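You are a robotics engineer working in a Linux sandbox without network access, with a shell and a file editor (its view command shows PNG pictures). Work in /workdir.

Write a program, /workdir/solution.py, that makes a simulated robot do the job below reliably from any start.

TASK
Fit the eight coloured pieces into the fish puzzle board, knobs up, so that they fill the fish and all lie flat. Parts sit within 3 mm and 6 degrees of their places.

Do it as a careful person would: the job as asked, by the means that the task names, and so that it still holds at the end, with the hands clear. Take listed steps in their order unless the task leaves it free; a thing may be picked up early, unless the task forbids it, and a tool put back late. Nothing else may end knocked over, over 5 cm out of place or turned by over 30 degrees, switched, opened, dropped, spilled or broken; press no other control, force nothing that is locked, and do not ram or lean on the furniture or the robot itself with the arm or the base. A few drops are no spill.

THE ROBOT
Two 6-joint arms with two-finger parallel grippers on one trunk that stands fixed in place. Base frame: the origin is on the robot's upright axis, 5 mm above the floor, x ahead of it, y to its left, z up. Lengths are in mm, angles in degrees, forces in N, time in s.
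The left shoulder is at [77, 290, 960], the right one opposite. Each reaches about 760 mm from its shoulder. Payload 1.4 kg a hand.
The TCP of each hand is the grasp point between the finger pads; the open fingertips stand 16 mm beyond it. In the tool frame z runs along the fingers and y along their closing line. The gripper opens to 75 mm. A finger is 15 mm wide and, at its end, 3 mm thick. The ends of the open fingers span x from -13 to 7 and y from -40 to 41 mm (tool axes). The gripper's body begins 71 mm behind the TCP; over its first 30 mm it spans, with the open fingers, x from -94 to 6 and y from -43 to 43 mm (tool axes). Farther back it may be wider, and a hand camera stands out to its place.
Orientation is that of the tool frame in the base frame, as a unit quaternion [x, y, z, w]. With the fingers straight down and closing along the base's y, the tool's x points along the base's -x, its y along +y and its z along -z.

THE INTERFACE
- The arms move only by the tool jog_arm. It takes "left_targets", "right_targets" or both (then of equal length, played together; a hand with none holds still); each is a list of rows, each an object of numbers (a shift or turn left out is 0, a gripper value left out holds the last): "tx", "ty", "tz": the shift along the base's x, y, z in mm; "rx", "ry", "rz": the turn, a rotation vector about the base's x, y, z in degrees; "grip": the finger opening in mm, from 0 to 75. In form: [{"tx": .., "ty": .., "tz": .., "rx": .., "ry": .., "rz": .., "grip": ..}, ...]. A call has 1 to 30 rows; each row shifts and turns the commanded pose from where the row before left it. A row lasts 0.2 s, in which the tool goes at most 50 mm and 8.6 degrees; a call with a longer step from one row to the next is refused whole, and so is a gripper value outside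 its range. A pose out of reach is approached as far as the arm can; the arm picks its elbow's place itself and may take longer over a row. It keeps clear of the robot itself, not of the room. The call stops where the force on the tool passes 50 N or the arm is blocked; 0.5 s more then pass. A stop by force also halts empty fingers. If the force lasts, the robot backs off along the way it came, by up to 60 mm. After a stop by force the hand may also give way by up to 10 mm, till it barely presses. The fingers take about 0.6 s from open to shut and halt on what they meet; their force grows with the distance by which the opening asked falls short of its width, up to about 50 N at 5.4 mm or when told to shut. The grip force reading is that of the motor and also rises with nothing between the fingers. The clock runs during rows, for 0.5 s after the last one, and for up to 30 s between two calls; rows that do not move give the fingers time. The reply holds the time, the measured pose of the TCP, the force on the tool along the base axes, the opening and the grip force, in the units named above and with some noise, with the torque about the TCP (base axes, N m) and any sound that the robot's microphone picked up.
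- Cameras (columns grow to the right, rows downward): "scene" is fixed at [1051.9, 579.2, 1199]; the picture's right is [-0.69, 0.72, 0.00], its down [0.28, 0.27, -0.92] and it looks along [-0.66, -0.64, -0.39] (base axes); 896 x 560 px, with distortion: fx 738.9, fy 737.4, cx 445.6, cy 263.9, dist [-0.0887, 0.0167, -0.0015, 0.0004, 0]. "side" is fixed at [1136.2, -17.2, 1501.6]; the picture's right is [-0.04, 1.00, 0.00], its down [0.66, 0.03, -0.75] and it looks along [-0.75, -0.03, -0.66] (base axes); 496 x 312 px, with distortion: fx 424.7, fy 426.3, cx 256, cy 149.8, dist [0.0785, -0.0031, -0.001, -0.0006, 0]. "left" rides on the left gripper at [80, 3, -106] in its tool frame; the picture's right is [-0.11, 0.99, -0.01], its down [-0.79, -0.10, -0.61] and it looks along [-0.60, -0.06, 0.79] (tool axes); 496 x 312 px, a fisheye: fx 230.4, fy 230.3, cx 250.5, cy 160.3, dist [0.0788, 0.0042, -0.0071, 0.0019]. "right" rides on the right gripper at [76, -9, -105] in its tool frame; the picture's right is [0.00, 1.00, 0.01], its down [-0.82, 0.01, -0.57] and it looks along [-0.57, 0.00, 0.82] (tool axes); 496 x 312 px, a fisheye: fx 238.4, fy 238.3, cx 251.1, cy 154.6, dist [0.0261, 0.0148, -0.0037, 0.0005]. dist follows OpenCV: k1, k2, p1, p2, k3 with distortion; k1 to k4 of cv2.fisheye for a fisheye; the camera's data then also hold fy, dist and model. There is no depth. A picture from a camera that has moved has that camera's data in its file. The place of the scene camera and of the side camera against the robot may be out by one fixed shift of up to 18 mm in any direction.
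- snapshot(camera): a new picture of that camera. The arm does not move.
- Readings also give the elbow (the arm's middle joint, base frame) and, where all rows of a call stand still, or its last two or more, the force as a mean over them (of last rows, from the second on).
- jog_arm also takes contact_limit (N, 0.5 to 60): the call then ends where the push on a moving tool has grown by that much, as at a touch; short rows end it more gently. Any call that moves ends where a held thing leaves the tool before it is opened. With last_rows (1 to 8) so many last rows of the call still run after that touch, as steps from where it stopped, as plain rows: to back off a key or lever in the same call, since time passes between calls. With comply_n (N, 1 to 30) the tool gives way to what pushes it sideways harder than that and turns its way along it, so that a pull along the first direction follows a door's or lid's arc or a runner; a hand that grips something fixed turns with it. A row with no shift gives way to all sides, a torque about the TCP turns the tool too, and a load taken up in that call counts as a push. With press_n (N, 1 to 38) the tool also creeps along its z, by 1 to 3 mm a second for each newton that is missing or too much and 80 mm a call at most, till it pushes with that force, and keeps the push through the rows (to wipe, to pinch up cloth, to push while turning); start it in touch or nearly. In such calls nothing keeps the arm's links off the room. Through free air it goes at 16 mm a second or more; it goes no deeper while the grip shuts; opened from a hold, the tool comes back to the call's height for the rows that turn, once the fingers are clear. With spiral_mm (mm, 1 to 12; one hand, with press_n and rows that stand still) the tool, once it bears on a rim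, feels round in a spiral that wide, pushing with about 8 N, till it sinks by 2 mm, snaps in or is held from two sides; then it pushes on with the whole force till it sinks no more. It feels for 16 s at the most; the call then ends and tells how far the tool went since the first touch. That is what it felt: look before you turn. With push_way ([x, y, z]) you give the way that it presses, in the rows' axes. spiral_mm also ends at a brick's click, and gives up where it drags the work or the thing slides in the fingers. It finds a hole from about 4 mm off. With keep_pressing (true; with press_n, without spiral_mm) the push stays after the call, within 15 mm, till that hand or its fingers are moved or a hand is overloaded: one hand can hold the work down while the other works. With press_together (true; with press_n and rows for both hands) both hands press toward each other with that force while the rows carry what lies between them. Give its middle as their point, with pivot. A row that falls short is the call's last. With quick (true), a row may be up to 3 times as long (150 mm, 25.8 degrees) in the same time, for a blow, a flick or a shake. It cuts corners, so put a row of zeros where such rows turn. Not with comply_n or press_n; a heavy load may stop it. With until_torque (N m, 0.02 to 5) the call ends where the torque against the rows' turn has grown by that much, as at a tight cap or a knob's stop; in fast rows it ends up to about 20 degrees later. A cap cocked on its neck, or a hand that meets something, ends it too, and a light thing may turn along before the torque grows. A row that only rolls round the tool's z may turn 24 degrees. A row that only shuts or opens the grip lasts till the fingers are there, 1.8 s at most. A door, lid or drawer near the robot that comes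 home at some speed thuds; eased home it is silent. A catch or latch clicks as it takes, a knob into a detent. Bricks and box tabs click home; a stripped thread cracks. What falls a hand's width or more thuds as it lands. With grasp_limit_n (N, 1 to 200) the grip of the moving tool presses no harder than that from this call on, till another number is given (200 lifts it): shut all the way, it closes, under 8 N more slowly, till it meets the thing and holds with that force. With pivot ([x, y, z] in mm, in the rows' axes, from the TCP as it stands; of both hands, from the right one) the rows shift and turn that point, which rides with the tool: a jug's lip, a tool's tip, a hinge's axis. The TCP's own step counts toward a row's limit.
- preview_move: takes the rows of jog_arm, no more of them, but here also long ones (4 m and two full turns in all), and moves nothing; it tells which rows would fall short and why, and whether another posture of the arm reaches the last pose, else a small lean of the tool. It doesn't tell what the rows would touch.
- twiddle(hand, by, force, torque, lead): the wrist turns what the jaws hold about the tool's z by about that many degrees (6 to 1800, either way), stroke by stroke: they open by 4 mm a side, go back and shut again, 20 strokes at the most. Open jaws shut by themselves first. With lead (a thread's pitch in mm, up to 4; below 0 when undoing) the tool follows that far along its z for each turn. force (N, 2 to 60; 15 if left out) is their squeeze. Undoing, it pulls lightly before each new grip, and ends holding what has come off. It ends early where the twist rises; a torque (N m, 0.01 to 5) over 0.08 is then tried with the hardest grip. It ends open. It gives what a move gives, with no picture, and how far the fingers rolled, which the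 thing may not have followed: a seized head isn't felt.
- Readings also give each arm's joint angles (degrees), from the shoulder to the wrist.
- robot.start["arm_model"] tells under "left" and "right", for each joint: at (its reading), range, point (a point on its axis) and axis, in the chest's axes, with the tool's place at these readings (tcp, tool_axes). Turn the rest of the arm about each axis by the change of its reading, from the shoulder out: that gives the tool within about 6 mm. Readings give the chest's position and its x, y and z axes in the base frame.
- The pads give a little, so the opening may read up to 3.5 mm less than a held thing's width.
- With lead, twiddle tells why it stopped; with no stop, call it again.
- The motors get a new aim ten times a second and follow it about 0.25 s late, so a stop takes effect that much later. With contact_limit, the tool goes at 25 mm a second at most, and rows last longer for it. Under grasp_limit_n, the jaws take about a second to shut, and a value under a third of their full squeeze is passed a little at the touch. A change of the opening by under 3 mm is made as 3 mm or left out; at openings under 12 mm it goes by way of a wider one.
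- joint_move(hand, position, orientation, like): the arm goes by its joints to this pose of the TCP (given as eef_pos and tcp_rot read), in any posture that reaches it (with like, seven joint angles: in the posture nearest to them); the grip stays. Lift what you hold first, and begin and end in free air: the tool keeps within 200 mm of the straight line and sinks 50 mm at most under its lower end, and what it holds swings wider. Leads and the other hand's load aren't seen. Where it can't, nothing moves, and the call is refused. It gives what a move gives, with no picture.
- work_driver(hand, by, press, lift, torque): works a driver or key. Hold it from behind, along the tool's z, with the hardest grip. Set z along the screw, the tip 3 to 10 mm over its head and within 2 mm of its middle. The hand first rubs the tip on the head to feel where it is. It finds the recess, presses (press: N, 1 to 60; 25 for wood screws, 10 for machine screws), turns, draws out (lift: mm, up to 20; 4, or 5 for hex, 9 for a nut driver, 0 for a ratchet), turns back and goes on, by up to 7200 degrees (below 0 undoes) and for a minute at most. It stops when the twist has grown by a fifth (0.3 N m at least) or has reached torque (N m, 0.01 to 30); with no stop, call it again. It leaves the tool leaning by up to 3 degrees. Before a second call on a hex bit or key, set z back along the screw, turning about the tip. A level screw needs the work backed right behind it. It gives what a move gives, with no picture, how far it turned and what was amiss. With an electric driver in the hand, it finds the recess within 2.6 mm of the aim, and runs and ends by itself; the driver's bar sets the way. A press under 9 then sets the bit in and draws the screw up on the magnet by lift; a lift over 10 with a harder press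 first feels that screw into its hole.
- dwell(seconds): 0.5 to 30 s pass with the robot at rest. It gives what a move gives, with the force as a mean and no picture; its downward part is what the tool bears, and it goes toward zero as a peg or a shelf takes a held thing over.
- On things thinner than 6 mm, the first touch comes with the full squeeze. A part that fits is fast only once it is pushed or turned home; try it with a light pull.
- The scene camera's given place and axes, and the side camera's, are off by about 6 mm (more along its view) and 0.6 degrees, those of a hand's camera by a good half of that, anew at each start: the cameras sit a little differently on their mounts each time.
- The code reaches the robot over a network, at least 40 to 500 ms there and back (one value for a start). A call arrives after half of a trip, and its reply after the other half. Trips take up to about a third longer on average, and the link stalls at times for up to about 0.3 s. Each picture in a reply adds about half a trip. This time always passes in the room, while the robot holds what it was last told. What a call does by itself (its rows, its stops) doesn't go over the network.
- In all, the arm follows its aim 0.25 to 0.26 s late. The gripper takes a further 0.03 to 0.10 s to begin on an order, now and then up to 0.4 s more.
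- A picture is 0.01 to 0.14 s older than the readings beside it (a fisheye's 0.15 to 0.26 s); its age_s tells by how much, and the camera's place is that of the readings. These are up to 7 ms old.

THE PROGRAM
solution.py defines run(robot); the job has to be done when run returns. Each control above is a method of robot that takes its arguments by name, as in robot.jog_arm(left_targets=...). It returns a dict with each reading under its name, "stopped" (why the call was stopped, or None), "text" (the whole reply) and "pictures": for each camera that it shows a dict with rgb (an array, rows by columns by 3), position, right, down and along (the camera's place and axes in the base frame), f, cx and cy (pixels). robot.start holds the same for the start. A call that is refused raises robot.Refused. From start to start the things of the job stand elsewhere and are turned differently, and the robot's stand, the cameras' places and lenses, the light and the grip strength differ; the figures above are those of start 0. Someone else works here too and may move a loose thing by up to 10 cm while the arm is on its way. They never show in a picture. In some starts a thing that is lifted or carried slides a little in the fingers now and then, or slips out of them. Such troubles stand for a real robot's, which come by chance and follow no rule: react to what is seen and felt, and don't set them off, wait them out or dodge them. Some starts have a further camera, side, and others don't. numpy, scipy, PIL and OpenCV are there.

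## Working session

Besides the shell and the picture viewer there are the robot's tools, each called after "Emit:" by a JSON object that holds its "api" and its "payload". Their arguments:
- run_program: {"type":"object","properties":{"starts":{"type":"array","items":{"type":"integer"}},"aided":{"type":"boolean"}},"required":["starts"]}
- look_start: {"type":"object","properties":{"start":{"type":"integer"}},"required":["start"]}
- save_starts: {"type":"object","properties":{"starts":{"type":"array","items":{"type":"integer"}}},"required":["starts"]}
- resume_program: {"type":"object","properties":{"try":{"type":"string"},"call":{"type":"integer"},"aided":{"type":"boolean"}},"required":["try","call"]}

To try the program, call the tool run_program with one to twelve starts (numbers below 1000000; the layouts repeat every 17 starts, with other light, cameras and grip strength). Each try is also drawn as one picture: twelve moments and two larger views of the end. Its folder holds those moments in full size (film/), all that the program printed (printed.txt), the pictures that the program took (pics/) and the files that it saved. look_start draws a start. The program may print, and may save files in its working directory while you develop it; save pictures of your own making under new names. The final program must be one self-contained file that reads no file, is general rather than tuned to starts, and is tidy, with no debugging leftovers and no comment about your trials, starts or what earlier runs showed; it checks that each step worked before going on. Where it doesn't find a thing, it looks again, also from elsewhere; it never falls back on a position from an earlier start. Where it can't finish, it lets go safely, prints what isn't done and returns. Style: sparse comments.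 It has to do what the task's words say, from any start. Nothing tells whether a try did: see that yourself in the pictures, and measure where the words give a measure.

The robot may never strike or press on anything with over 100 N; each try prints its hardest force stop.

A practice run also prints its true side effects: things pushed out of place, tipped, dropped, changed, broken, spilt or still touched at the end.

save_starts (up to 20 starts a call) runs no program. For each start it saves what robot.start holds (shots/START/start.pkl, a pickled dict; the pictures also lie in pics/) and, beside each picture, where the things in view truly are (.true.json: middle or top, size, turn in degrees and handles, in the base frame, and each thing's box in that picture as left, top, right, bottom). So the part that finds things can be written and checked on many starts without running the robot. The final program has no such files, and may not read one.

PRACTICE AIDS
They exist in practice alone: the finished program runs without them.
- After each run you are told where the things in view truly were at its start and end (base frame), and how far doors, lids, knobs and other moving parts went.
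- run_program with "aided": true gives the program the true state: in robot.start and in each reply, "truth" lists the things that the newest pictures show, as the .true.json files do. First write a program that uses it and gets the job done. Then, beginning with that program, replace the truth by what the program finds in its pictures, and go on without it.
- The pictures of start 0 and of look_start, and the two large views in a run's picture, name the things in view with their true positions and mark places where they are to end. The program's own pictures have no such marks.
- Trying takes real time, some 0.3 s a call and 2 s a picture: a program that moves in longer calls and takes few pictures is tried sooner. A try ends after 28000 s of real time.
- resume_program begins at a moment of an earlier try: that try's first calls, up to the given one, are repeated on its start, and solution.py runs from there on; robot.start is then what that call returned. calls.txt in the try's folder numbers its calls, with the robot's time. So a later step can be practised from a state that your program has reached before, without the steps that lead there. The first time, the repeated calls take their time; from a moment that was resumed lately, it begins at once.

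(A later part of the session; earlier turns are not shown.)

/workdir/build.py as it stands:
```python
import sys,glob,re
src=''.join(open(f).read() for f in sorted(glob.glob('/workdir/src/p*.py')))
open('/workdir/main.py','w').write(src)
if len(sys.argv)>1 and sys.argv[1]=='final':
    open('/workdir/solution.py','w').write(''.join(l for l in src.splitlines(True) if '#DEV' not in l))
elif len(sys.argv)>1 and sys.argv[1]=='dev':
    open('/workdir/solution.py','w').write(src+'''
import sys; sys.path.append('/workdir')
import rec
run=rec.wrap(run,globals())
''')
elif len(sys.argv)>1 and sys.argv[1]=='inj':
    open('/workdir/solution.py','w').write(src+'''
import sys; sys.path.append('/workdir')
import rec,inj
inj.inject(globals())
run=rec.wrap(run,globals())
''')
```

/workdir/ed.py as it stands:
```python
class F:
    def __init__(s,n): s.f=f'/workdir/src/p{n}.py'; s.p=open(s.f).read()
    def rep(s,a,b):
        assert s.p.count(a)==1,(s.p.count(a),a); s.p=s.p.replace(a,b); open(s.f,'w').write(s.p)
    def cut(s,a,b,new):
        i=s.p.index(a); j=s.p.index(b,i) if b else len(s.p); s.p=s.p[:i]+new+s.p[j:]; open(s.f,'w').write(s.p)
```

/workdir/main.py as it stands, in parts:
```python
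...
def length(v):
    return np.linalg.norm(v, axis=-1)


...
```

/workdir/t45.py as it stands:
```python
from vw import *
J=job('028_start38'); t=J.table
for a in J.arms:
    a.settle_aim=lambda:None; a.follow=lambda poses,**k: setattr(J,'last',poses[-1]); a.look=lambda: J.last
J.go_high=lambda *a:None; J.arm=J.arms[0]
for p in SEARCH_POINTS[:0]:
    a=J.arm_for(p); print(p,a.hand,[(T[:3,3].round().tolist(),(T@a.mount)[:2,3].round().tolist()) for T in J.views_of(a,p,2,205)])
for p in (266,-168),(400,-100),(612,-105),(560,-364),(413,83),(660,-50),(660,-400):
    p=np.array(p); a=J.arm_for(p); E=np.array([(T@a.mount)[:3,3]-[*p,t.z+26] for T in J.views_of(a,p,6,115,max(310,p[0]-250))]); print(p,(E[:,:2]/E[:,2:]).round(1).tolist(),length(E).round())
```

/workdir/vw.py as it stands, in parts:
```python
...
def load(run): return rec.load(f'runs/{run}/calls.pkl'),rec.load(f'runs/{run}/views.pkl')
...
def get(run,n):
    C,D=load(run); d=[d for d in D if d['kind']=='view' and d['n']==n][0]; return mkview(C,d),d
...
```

```bash
cd /workdir && cat > e10.py <<'E'
from ed import F
f=F(4)
f.rep('lowest=125, farthest=600):','lowest=125, nearest=None):')
f.rep('"""Looks at a point from above, then from postures that differ as much as can be."""','"""Looks at a point from above, then from the most different postures among so many nearest ones."""')
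f.rep('        good &= length(seen) < farthest\n','')
f.rep('''        q, poses = q[good] * [2''','''        good = np.flatnonzero(good)[length(seen[good]).argsort()[:nearest]]
        q, poses = q[good] * [2''')
f.rep('115, max(310, centre[0] - 250))','115, 60)')
E
python e10.py && python build.py inj && sed -i 's/115,max(310,p\[0\]-250))/115,60)/' t45.py && time python t45.py; python - <<'E'
import json,glob
for k in range(17):
    for f in glob.glob(f'/workdir/shots/{k}/pics/*scene*.true.json'):
        j=json.load(open(f)); j=j if isinstance(j,list) else j.get('things',j)
        print(k,[(x['centre'],x['yaw']) for x in j if 'puzzle board' in x['name']])
E
```

```text
[ 266 -168] [[-0.0, 0.1], [0.4, 0.1], [0.1, -0.7], [-0.0, -0.3], [-0.1, 0.6], [0.3, -0.2]] [243. 268. 288. 285. 269. 230.]
[ 400 -100] [[0.2, -0.3], [-0.4, -0.0], [-0.1, 0.2], [-1.1, -0.8], [-0.6, -0.4], [-0.3, -0.5]] [217. 250. 231. 264. 250. 255.]
[ 612 -105] [[-1.0, 0.1], [-1.2, -1.0], [-1.2, 0.4], [-0.6, -0.8], [-1.5, -0.2], [-0.5, -1.4]] [255. 389. 377. 377. 252. 308.]
[ 560 -364] [[-0.3, 0.4], [-1.4, 0.3], [-0.5, -0.9], [-0.9, -0.3], [-0.7, 0.7], [-1.0, -1.1]] [219. 270. 289. 283. 284. 265.]
[413  83] [[-0.1, 0.2], [-0.8, 0.5], [-0.1, -0.7], [-0.4, 0.4], [0.2, 1.0], [-0.9, -0.4]] [227. 246. 263. 266. 268. 237.]
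[660 -50] [[-0.9, 1.0], [-1.5, 0.6], [-1.0, 1.4], [-1.1, 0.7], [-0.7, 1.3], [-1.2, 1.0]] [321. 471. 519. 461. 461. 451.]
[ 660 -400] [[-1.1, -0.2], [-1.4, 0.4], [-0.9, 1.0], [-1.5, -0.3], [-1.0, 0.4], [-1.0, -0.5]] [285. 422. 415. 291. 394. 409.]
0 [([557.0, -109.0, 756.0], -92.0)]
1 [([497.0, -185.0, 766.0], -75.0)]
2 [([407.0, -74.0, 752.0], -85.0)]
3 [([526.0, -156.0, 754.0], -95.0)]
4 [([365.0, -179.0, 758.0], -7.0)]
5 [([497.0, -62.0, 761.0], 173.0)]
6 [([428.0, -14.0, 763.0], -81.0)]
7 [([497.0, -185.0, 752.0], -76.0)]
8 [([431.0, -149.0, 752.0], -6.0)]
9 [([549.0, -202.0, 762.0], -89.0)]
10 [([458.0, -154.0, 758.0], 16.0)]
11 [([469.0, -118.0, 769.0], 4.0)]
12 [([527.0, -152.0, 759.0], -85.0)]
13 [([437.0, -128.0, 766.0], -81.0)]
14 [([354.0, -141.0, 770.0], 7.0)]
15 [([540.0, -268.0, 752.0], 101.0)]
16 [([563.0, -115.0, 763.0], -82.0)]
real	0m1.808s
user	0m1.857s
sys	0m0.129s
```

Emit:
{"api": "run_program", "payload": {"starts": [50,36,39,42,43,44,55], "aided": true}}

```text
start 50: the program ran to its end; ended at 1123 s after 778 calls; force stops 0; side effects: none; picture: runs/029_start50/film.png
truly, at the start (base frame, mm): fish puzzle board middle [563.0, -115.0, 763.0], turned -82.0 degrees; yellow puzzle piece middle [646.0, -432.0, 767.0], turned -3.0 degrees; teal puzzle piece middle [392.0, -50.0, 767.0], turned 12.0 degrees; white puzzle piece middle [406.0, -182.0, 767.0], turned -164.0 degrees; orange puzzle piece middle [475.0, -434.0, 767.0], turned -38.0 degrees; blue puzzle piece middle [526.0, 164.0, 767.0], turned 173.0 degrees; red puzzle piece middle [387.0, 134.0, 767.0], turned 106.0 degrees; green puzzle piece middle [396.0, 258.0, 767.0], turned -32.0 degrees; purple puzzle piece middle [605.0, -320.0, 767.0], turned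 175.0 degrees; flat table carton first short flap middle [635.0, 166.0, 819.0], turned to -0.0 degrees (shut 0.0, open 110.0); flat table carton back long flap middle [616.0, 237.0, 824.0], turned to -0.0 degrees (shut 0.0, open 110.0)
truly, at the end (base frame, mm): fish puzzle board middle [563.0, -115.0, 763.0], turned -82.0 degrees; yellow puzzle piece middle [549.0, -17.0, 784.0], turned -82.0 degrees; teal puzzle piece middle [583.0, -57.0, 784.0], turned -82.0 degrees; white puzzle piece middle [538.0, -69.0, 784.0], turned -82.0 degrees; orange puzzle piece middle [562.0, -109.0, 784.0], turned -82.0 degrees; blue puzzle piece middle [569.0, -156.0, 784.0], turned -82.0 degrees; red puzzle piece middle [577.0, -206.0, 784.0], turned -81.0 degrees; green puzzle piece middle [622.0, -100.0, 784.0], turned -82.0 degrees; purple puzzle piece middle [505.0, -126.0, 784.0], turned -81.0 degrees; tall table carton back long flap middle [628.0, 476.0, 906.0], turned to -0.0 degrees (shut 0.0, open 110.0); tall table carton first short flap middle [666.0, 433.0, 901.0], turned to -0.0 degrees (shut 0.0, open 110.0); flat table carton back long flap middle [616.0, 237.0, 824.0], turned to -0.0 degrees (shut 0.0, open 110.0); flat table carton second short flap middle [648.0, 304.0, 819.0], turned to -0.0 degrees (shut 0.0, open 110.0); tall table carton middle [661.0, 480.0, 825.0], turned 96.0 degrees; tall table carton front long flap middle [695.0, 483.0, 906.0], turned to -0.0 degrees (shut 0.0, open 110.0)
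truly, parts that move: flat table carton first short flap turns from 0 (shut) to 110 (open) degrees: -0 at the start, -0 to -0 on the way, -0 at the end; flat table carton back long flap turns from 0 (shut) to 110 (open) degrees: -0 at the start, -0 to -0 on the way, -0 at the end; flat table carton front long flap turns from 0 (shut) to 110 (open) degrees: -0 at the start, -0 to -0 on the way, -0 at the end; flat table carton second short flap turns from 0 (shut) to 110 (open) degrees: -0 at the start, -0 to -0 on the way, -0 at the end; tall table carton back long flap turns from 0 (shut) to 110 (open) degrees: -0 at the start, -0 to -0 on the way, -0 at the end; tall table carton first short flap turns from 0 (shut) to 110 (open) degrees: -0 at the start, -0 to -0 on the way, -0 at the end; tall table carton front long flap turns from 0 (shut) to 110 (open) degrees: -0 at the start, -0 to -0 on the way, -0 at the end
Trying again: lost sight of the orange piece.
Trying again: the orange piece has slipped out.
Trying again: the green piece has slipped out.
All eight pieces lie flat in the board.
calls 778 clock 1123.3 real 966 cpu 92

start 36: the program ran to its end; ended at 1054 s after 669 calls; force stops 0; side effects: none; picture: runs/029_start36/film.png
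truly, at the start (base frame, mm): fish puzzle board middle [407.0, -74.0, 752.0], turned -85.0 degrees; yellow puzzle piece middle [237.0, 371.0, 756.0], turned -113.0 degrees; teal puzzle piece middle [255.0, 225.0, 756.0], turned 169.0 degrees; white puzzle piece middle [362.0, 402.0, 756.0], turned 9.0 degrees; orange puzzle piece middle [272.0, 134.0, 756.0], turned -100.0 degrees; blue puzzle piece middle [452.0, -361.0, 756.0], turned 45.0 degrees; red puzzle piece middle [227.0, -126.0, 756.0], turned -1.0 degrees; green puzzle piece middle [433.0, -276.0, 756.0], turned 24.0 degrees; purple puzzle piece middle [290.0, -355.0, 756.0], turned 136.0 degrees; flat table carton back long flap middle [473.0, 306.0, 812.0], turned to -0.0 degrees (shut 0.0, open 110.0); flat table carton second short flap middle [505.0, 372.0, 807.0], turned to -0.0 degrees (shut 0.0, open 110.0); tall table carton back long flap middle [562.0, 491.0, 888.0], turned to -0.0 degrees (shut 0.0, open 110.0); flat table carton front long flap middle [523.0, 300.0, 812.0], turned to -0.0 degrees (shut 0.0, open 110.0); tall table carton first short flap middle [587.0, 442.0, 884.0], turned to -0.0 degrees (shut 0.0, open 110.0); flat table carton middle [498.0, 303.0, 773.0], turned 84.0 degrees; flat table carton first short flap middle [491.0, 234.0, 807.0], turned to -0.0 degrees (shut 0.0, open 110.0)
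truly, at the end (base frame, mm): fish puzzle board middle [407.0, -74.0, 752.0], turned -85.0 degrees; yellow puzzle piece middle [397.0, 28.0, 774.0], turned -86.0 degrees; teal puzzle piece middle [430.0, -16.0, 774.0], turned -85.0 degrees; white puzzle piece middle [384.0, -25.0, 774.0], turned -84.0 degrees; orange puzzle piece middle [406.0, -68.0, 774.0], turned -85.0 degrees; blue puzzle piece middle [410.0, -116.0, 774.0], turned -84.0 degrees; red puzzle piece middle [416.0, -168.0, 774.0], turned -84.0 degrees; green puzzle piece middle [468.0, -62.0, 774.0], turned -84.0 degrees; purple puzzle piece middle [346.0, -82.0, 774.0], turned -85.0 degrees; flat table carton back long flap middle [473.0, 306.0, 812.0], turned to -0.0 degrees (shut 0.0, open 110.0); flat table carton second short flap middle [505.0, 372.0, 807.0], turned to -0.0 degrees (shut 0.0, open 110.0); tall table carton back long flap middle [562.0, 491.0, 888.0], turned to -0.0 degrees (shut 0.0, open 110.0); flat table carton front long flap middle [523.0, 300.0, 812.0], turned to -0.0 degrees (shut 0.0, open 110.0); flat table carton middle [498.0, 303.0, 773.0], turned 84.0 degrees; flat table carton first short flap middle [491.0, 234.0, 807.0], turned to -0.0 degrees (shut 0.0, open 110.0); tall table carton first short flap middle [587.0, 442.0, 884.0], turned to -0.0 degrees (shut 0.0, open 110.0)
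truly, parts that move: flat table carton back long flap turns from 0 (shut) to 110 (open) degrees: -0 at the start, -0 to -0 on the way, -0 at the end; flat table carton second short flap turns from 0 (shut) to 110 (open) degrees: -0 at the start, -0 to -0 on the way, -0 at the end; tall table carton back long flap turns from 0 (shut) to 110 (open) degrees: -0 at the start, -0 to -0 on the way, -0 at the end; flat table carton front long flap turns from 0 (shut) to 110 (open) degrees: -0 at the start, -0 to -0 on the way, -0 at the end; tall table carton first short flap turns from 0 (shut) to 110 (open) degrees: -0 at the start, -0 to -0 on the way, -0 at the end; flat table carton first short flap turns from 0 (shut) to 110 (open) degrees: -0 at the start, -0 to -0 on the way, -0 at the end; tall table carton second short flap turns from 0 (shut) to 110 (open) degrees: -0 at the start, -0 to -0 on the way, -0 at the end; tall table carton front long flap turns from 0 (shut) to 110 (open) degrees: -0 at the start, -0 to -0 on the way, -0 at the end
Trying again: the blue piece has slipped out.
Trying again: the right arm stopped: out of reach.
Trying again: the red piece has slipped out.
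All eight pieces lie flat in the board.
calls 669 clock 1053.7 real 874 cpu 79

start 39: the program ran to its end; ended at 1329 s after 743 calls; force stops 0; side effects: none; picture: runs/029_start39/film.png
truly, at the start (base frame, mm): fish puzzle board middle [497.0, -61.0, 761.0], turned 173.0 degrees; yellow puzzle piece middle [549.0, -408.0, 765.0], turned -1.0 degrees; teal puzzle piece middle [419.0, 135.0, 765.0], turned 21.0 degrees; white puzzle piece middle [550.0, 397.0, 765.0], turned -54.0 degrees; orange puzzle piece middle [379.0, -301.0, 765.0], turned -124.0 degrees; blue puzzle piece middle [448.0, -409.0, 765.0], turned -106.0 degrees; red puzzle piece middle [569.0, 87.0, 765.0], turned 106.0 degrees; green puzzle piece middle [531.0, -264.0, 765.0], turned 177.0 degrees; purple puzzle piece middle [426.0, 280.0, 765.0], turned 28.0 degrees
truly, at the end (base frame, mm): fish puzzle board middle [497.0, -62.0, 761.0], turned 173.0 degrees; yellow puzzle piece middle [589.0, -74.0, 781.0], turned 172.0 degrees; teal puzzle piece middle [544.0, -94.0, 781.0], turned 173.0 degrees; white puzzle piece middle [544.0, -51.0, 781.0], turned 173.0 degrees; orange puzzle piece middle [502.0, -62.0, 781.0], turned 173.0 degrees; blue puzzle piece middle [459.0, -57.0, 781.0], turned 173.0 degrees; red puzzle piece middle [412.0, -52.0, 781.0], turned 173.0 degrees; green puzzle piece middle [495.0, -118.0, 781.0], turned 173.0 degrees; purple puzzle piece middle [501.0, -6.0, 781.0], turned 173.0 degrees
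truly, parts that move: flat table carton first short flap turns from 0 (shut) to 110 (open) degrees: -0 at the start, -0 to -0 on the way, -0 at the end; flat table carton back long flap turns from 0 (shut) to 110 (open) degrees: -0 at the start, -0 to -0 on the way, -0 at the end; tall table carton back long flap turns from 0 (shut) to 110 (open) degrees: -0 at the start, -0 to -0 on the way, -0 at the end; tall table carton first short flap turns from 0 (shut) to 110 (open) degrees: -0 at the start, -0 to -0 on the way, -0 at the end; tall table carton second short flap turns from 0 (shut) to 110 (open) degrees: -0 at the start, -0 to -0 on the way, -0 at the end; tall table carton front long flap turns from 0 (shut) to 110 (open) degrees: -0 at the start, -0 to -0 on the way, -0 at the end; flat table carton second short flap turns from 0 (shut) to 110 (open) degrees: -0 at the start, -0 to -0 on the way, -0 at the end; flat table carton front long flap turns from 0 (shut) to 110 (open) degrees: -0 at the start, -0 to -0 on the way, -0 at the end
Trying again: lost sight of the orange piece.
Trying again: the orange piece has slipped out.
Trying again: the right arm stopped: stopped in row 10 (right hand): the held thing left the tool; the commanded pose is now the measured one.
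Trying again: the green piece has slipped out.
All eight pieces lie flat in the board.
calls 743 clock 1328.4 real 1042 cpu 87

start 42: the program ran to its end; ended at 1205 s after 821 calls; force stops 0; side effects: none; picture: runs/029_start42/film.png
truly, at the start (base frame, mm): fish puzzle board middle [431.0, -149.0, 752.0], turned -6.0 degrees; yellow puzzle piece middle [330.0, -431.0, 756.0], turned 108.0 degrees; teal puzzle piece middle [361.0, 46.0, 756.0], turned -37.0 degrees; white puzzle piece middle [367.0, 177.0, 756.0], turned 158.0 degrees; orange puzzle piece middle [463.0, -331.0, 756.0], turned -9.0 degrees; blue puzzle piece middle [502.0, -457.0, 756.0], turned 64.0 degrees; red puzzle piece middle [334.0, -333.0, 756.0], turned 76.0 degrees; green puzzle piece middle [474.0, 159.0, 756.0], turned -62.0 degrees; purple puzzle piece middle [374.0, 305.0, 756.0], turned 63.0 degrees; flat table carton first short flap middle [615.0, 147.0, 806.0], turned to -0.0 degrees (shut 0.0, open 110.0); flat table carton back long flap middle [613.0, 219.0, 810.0], turned to -0.0 degrees (shut 0.0, open 110.0); carving wrapped in paper middle [700.0, -228.0, 756.0], turned 167.0 degrees; pale pink wrapping sheet middle [694.0, -345.0, 746.0], its own corners [[806.0, -427.0, 742.0], [814.0, -271.0, 753.0], [583.0, -262.0, 749.0], [575.0, -417.0, 747.0]], 100% lying open
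truly, at the end (base frame, mm): fish puzzle board middle [431.0, -149.0, 752.0], turned -6.0 degrees; yellow puzzle piece middle [331.0, -139.0, 773.0], turned -6.0 degrees; teal puzzle piece middle [379.0, -116.0, 773.0], turned -6.0 degrees; white puzzle piece middle [379.0, -162.0, 773.0], turned -6.0 degrees; orange puzzle piece middle [426.0, -148.0, 773.0], turned -5.0 degrees; blue puzzle piece middle [472.0, -153.0, 773.0], turned -5.0 degrees; red puzzle piece middle [523.0, -158.0, 773.0], turned -5.0 degrees; green puzzle piece middle [431.0, -88.0, 773.0], turned -7.0 degrees; purple puzzle piece middle [428.0, -208.0, 773.0], turned -5.0 degrees; tall table carton first short flap middle [674.0, 412.0, 879.0], turned to -0.0 degrees (shut 0.0, open 110.0); flat table carton back long flap middle [613.0, 219.0, 810.0], turned to -0.0 degrees (shut 0.0, open 110.0); tall table carton back long flap middle [683.0, 464.0, 883.0], turned to -0.0 degrees (shut 0.0, open 110.0); flat table carton second short flap middle [659.0, 275.0, 806.0], turned to -0.0 degrees (shut 0.0, open 110.0); flat table carton first short flap middle [615.0, 147.0, 806.0], turned to -0.0 degrees (shut 0.0, open 110.0)
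truly, parts that move: flat table carton first short flap turns from 0 (shut) to 110 (open) degrees: -0 at the start, -0 to -0 on the way, -0 at the end; flat table carton back long flap turns from 0 (shut) to 110 (open) degrees: -0 at the start, -0 to -0 on the way, -0 at the end; flat table carton front long flap turns from 0 (shut) to 110 (open) degrees: -0 at the start, -0 to -0 on the way, -0 at the end; flat table carton second short flap turns from 0 (shut) to 110 (open) degrees: -0 at the start, -0 to -0 on the way, -0 at the end; tall table carton first short flap turns from 0 (shut) to 110 (open) degrees: -0 at the start, -0 to -0 on the way, -0 at the end; tall table carton back long flap turns from 0 (shut) to 110 (open) degrees: -0 at the start, -0 to -0 on the way, -0 at the end; tall table carton front long flap turns from 0 (shut) to 110 (open) degrees: -0 at the start, -0 to -0 on the way, -0 at the end; tall table carton second short flap turns from 0 (shut) to 110 (open) degrees: -0 at the start, -0 to -0 on the way, -0 at the end
Trying again: lost sight of the teal piece.
Trying again: the right arm stopped: stopped in row 9 (right hand): the held thing left the tool; the commanded pose is now the measured one.
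Trying again: the left arm stopped: stopped in row 26 (left hand): the held thing left the tool; the commanded pose is now the measured one.
Trying again: the red piece has slipped out.
Trying again: the purple piece has slipped out.
All eight pieces lie flat in the board.
calls 821 clock 1204.6 real 1059 cpu 81

start 43: the program ran to its end; ended at 1443 s after 792 calls; force stops 0; side effects: none; picture: runs/029_start43/film.png
truly, at the start (base frame, mm): fish puzzle board middle [549.0, -202.0, 762.0], turned -89.0 degrees; yellow puzzle piece middle [468.0, 340.0, 766.0], turned 180.0 degrees; teal puzzle piece middle [408.0, -41.0, 766.0], turned -34.0 degrees; white puzzle piece middle [413.0, 43.0, 766.0], turned -1.0 degrees; orange puzzle piece middle [537.0, 18.0, 766.0], turned 71.0 degrees; blue puzzle piece middle [441.0, -444.0, 766.0], turned 147.0 degrees; red puzzle piece middle [392.0, -278.0, 766.0], turned 5.0 degrees; green puzzle piece middle [494.0, 139.0, 766.0], turned -147.0 degrees; purple puzzle piece middle [619.0, -412.0, 766.0], turned 94.0 degrees; tall table carton back long flap middle [733.0, 407.0, 900.0], turned to -0.0 degrees (shut 0.0, open 110.0); tall table carton first short flap middle [741.0, 353.0, 895.0], turned to -0.0 degrees (shut 0.0, open 110.0); flat table carton back long flap middle [671.0, 186.0, 820.0], turned to -0.0 degrees (shut 0.0, open 110.0)
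truly, at the end (base frame, mm): fish puzzle board middle [549.0, -202.0, 762.0], turned -89.0 degrees; yellow puzzle piece middle [547.0, -111.0, 781.0], turned -89.0 degrees; teal puzzle piece middle [573.0, -152.0, 781.0], turned -89.0 degrees; white puzzle piece middle [531.0, -157.0, 781.0], turned -89.0 degrees; orange puzzle piece middle [548.0, -196.0, 781.0], turned -89.0 degrees; blue puzzle piece middle [549.0, -239.0, 781.0], turned -89.0 degrees; red puzzle piece middle [550.0, -286.0, 781.0], turned -89.0 degrees; green puzzle piece middle [603.0, -195.0, 781.0], turned -88.0 degrees; purple puzzle piece middle [494.0, -205.0, 781.0], turned -89.0 degrees
truly, parts that move: tall table carton back long flap turns from 0 (shut) to 110 (open) degrees: -0 at the start, -0 to -0 on the way, -0 at the end; tall table carton first short flap turns from 0 (shut) to 110 (open) degrees: -0 at the start, -0 to -0 on the way, -0 at the end; flat table carton back long flap turns from 0 (shut) to 110 (open) degrees: -0 at the start, -0 to -0 on the way, -0 at the end; flat table carton first short flap turns from 0 (shut) to 110 (open) degrees: -0 at the start, -0 to -0 on the way, -0 at the end; tall table carton front long flap turns from 0 (shut) to 110 (open) degrees: -0 at the start, -0 to -0 on the way, -0 at the end; flat table carton second short flap turns from 0 (shut) to 110 (open) degrees: -0 at the start, -0 to -0 on the way, -0 at the end; flat table carton front long flap turns from 0 (shut) to 110 (open) degrees: -0 at the start, -0 to -0 on the way, -0 at the end
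Trying again: lost sight of the white piece.
Trying again: the blue piece has slipped out.
Trying again: the green piece has slipped out.
All eight pieces lie flat in the board.
calls 792 clock 1443.0 real 1140 cpu 85

start 44: the program ran to its end; ended at 1452 s after 882 calls; force stops 0; side effects: none; picture: runs/029_start44/film.png
truly, at the start (base frame, mm): fish puzzle board middle [458.0, -154.0, 758.0], turned 16.0 degrees; yellow puzzle piece middle [578.0, -340.0, 761.0], turned 112.0 degrees; teal puzzle piece middle [368.0, 172.0, 761.0], turned 167.0 degrees; white puzzle piece middle [552.0, -427.0, 761.0], turned 157.0 degrees; orange puzzle piece middle [425.0, 397.0, 761.0], turned -43.0 degrees; blue puzzle piece middle [417.0, -429.0, 761.0], turned 147.0 degrees; red puzzle piece middle [376.0, -354.0, 761.0], turned 109.0 degrees; green puzzle piece middle [562.0, 81.0, 761.0], turned 17.0 degrees; purple puzzle piece middle [426.0, 96.0, 761.0], turned -14.0 degrees; flat table carton back long flap middle [579.0, 246.0, 820.0], turned to -0.0 degrees (shut 0.0, open 110.0); flat table carton first short flap middle [595.0, 173.0, 815.0], turned to -0.0 degrees (shut 0.0, open 110.0); flat table carton front long flap middle [630.0, 239.0, 820.0], turned to -0.0 degrees (shut 0.0, open 110.0); flat table carton middle [605.0, 242.0, 780.0], turned 82.0 degrees; flat table carton second short flap middle [614.0, 312.0, 815.0], turned to -0.0 degrees (shut 0.0, open 110.0); tall table carton first short flap middle [618.0, 404.0, 883.0], turned to -0.0 degrees (shut 0.0, open 110.0); tall table carton back long flap middle [587.0, 446.0, 888.0], turned to -0.0 degrees (shut 0.0, open 110.0)
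truly, at the end (base frame, mm): fish puzzle board middle [458.0, -154.0, 758.0], turned 16.0 degrees; yellow puzzle piece middle [373.0, -179.0, 776.0], turned 15.0 degrees; teal puzzle piece middle [404.0, -143.0, 776.0], turned 16.0 degrees; white puzzle piece middle [420.0, -181.0, 776.0], turned 16.0 degrees; orange puzzle piece middle [453.0, -155.0, 776.0], turned 16.0 degrees; blue puzzle piece middle [493.0, -143.0, 776.0], turned 16.0 degrees; red puzzle piece middle [536.0, -132.0, 776.0], turned 16.0 degrees; green puzzle piece middle [438.0, -104.0, 776.0], turned 16.0 degrees; purple puzzle piece middle [474.0, -203.0, 776.0], turned 16.0 degrees; tall table carton back long flap middle [587.0, 446.0, 888.0], turned to -0.0 degrees (shut 0.0, open 110.0); tall table carton first short flap middle [618.0, 404.0, 883.0], turned to -0.0 degrees (shut 0.0, open 110.0); tall table carton second short flap middle [617.0, 488.0, 883.0], turned to -0.0 degrees (shut 0.0, open 110.0); tall table carton middle [617.0, 446.0, 814.0], turned 91.0 degrees; flat table carton back long flap middle [581.0, 241.0, 820.0], turned to -0.0 degrees (shut 0.0, open 110.0); tall table carton front long flap middle [648.0, 446.0, 888.0], turned to -0.0 degrees (shut 0.0, open 110.0); flat table carton second short flap middle [614.0, 308.0, 815.0], turned to -0.0 degrees (shut 0.0, open 110.0)
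truly, parts that move: flat table carton back long flap turns from 0 (shut) to 110 (open) degrees: -0 at the start, -0 to -0 on the way, -0 at the end; flat table carton first short flap turns from 0 (shut) to 110 (open) degrees: -0 at the start, -0 to -0 on the way, -0 at the end; flat table carton front long flap turns from 0 (shut) to 110 (open) degrees: -0 at the start, -0 to -0 on the way, -0 at the end; flat table carton second short flap turns from 0 (shut) to 110 (open) degrees: -0 at the start, -0 to -0 on the way, -0 at the end; tall table carton first short flap turns from 0 (shut) to 110 (open) degrees: -0 at the start, -0 to -0 on the way, -0 at the end; tall table carton back long flap turns from 0 (shut) to 110 (open) degrees: -0 at the start, -0 to -0 on the way, -0 at the end; tall table carton second short flap turns from 0 (shut) to 110 (open) degrees: -0 at the start, -0 to -0 on the way, -0 at the end; tall table carton front long flap turns from 0 (shut) to 110 (open) degrees: -0 at the start, -0 to -0 on the way, -0 at the end
Trying again: the teal piece does not go in.
Trying again: lost sight of the teal piece.
Trying again: the white piece has slipped out.
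Trying again: the green piece has slipped out.
All eight pieces lie flat in the board.
calls 882 clock 1452.1 real 1248 cpu 104

start 55: the program ran to its end; ended at 997 s after 652 calls; force stops 0; side effects: none; picture: runs/029_start55/film.png
truly, at the start (base frame, mm): fish puzzle board middle [365.0, -179.0, 758.0], turned -7.0 degrees; yellow puzzle piece middle [224.0, -419.0, 762.0], turned -85.0 degrees; teal puzzle piece middle [408.0, 164.0, 762.0], turned 6.0 degrees; white puzzle piece middle [442.0, -421.0, 762.0], turned 69.0 degrees; orange puzzle piece middle [396.0, 311.0, 762.0], turned -72.0 degrees; blue puzzle piece middle [317.0, 49.0, 762.0], turned -79.0 degrees; red puzzle piece middle [250.0, -345.0, 762.0], turned 89.0 degrees; green puzzle piece middle [508.0, 26.0, 762.0], turned 101.0 degrees; purple puzzle piece middle [327.0, -449.0, 762.0], turned -126.0 degrees; flat table carton first short flap middle [544.0, 135.0, 810.0], turned to -0.0 degrees (shut 0.0, open 110.0); flat table carton back long flap middle [541.0, 205.0, 815.0], turned to -0.0 degrees (shut 0.0, open 110.0); flat table carton front long flap middle [587.0, 190.0, 815.0], turned to -0.0 degrees (shut 0.0, open 110.0); flat table carton middle [564.0, 197.0, 778.0], turned 72.0 degrees; carving wrapped in paper middle [634.0, -240.0, 763.0], turned 168.0 degrees; pale pink wrapping sheet middle [630.0, -357.0, 752.0], its own corners [[744.0, -438.0, 748.0], [749.0, -281.0, 759.0], [518.0, -277.0, 755.0], [512.0, -431.0, 753.0]], 100% lying open; flat table carton second short flap middle [584.0, 260.0, 810.0], turned to -0.0 degrees (shut 0.0, open 110.0)
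truly, at the end (base frame, mm): fish puzzle board middle [365.0, -179.0, 758.0], turned -7.0 degrees; yellow puzzle piece middle [266.0, -167.0, 779.0], turned -8.0 degrees; teal puzzle piece middle [314.0, -145.0, 779.0], turned -7.0 degrees; white puzzle piece middle [313.0, -191.0, 779.0], turned -8.0 degrees; orange puzzle piece middle [359.0, -179.0, 779.0], turned -6.0 degrees; blue puzzle piece middle [405.0, -185.0, 779.0], turned -7.0 degrees; red puzzle piece middle [455.0, -191.0, 779.0], turned -7.0 degrees; green puzzle piece middle [366.0, -120.0, 779.0], turned -8.0 degrees; purple puzzle piece middle [359.0, -238.0, 779.0], turned -7.0 degrees; tall table carton first short flap middle [618.0, 444.0, 881.0], turned to -0.0 degrees (shut 0.0, open 110.0); flat table carton back long flap middle [541.0, 205.0, 815.0], turned to -0.0 degrees (shut 0.0, open 110.0); flat table carton second short flap middle [584.0, 260.0, 810.0], turned to -0.0 degrees (shut 0.0, open 110.0); tall table carton back long flap middle [646.0, 487.0, 886.0], turned to -0.0 degrees (shut 0.0, open 110.0); tall table carton front long flap middle [667.0, 430.0, 886.0], turned to -0.0 degrees (shut 0.0, open 110.0); flat table carton middle [564.0, 197.0, 778.0], turned 72.0 degrees; flat table carton front long flap middle [587.0, 190.0, 815.0], turned to -0.0 degrees (shut 0.0, open 110.0)
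truly, parts that move: flat table carton first short flap turns from 0 (shut) to 110 (open) degrees: -0 at the start, -0 to -0 on the way, -0 at the end; flat table carton back long flap turns from 0 (shut) to 110 (open) degrees: -0 at the start, -0 to -0 on the way, -0 at the end; flat table carton front long flap turns from 0 (shut) to 110 (open) degrees: -0 at the start, -0 to -0 on the way, -0 at the end; flat table carton second short flap turns from 0 (shut) to 110 (open) degrees: -0 at the start, -0 to -0 on the way, -0 at the end; tall table carton first short flap turns from 0 (shut) to 110 (open) degrees: -0 at the start, -0 to -0 on the way, -0 at the end; tall table carton back long flap turns from 0 (shut) to 110 (open) degrees: -0 at the start, -0 to -0 on the way, -0 at the end; tall table carton front long flap turns from 0 (shut) to 110 (open) degrees: -0 at the start, -0 to -0 on the way, -0 at the end; tall table carton second short flap turns from 0 (shut) to 110 (open) degrees: -0 at the start, -0 to -0 on the way, -0 at the end
Trying again: the yellow piece has slipped out.
Trying again: the blue piece has slipped out.
All eight pieces lie flat in the board.
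calls 652 clock 997.3 real 868 cpu 82
```

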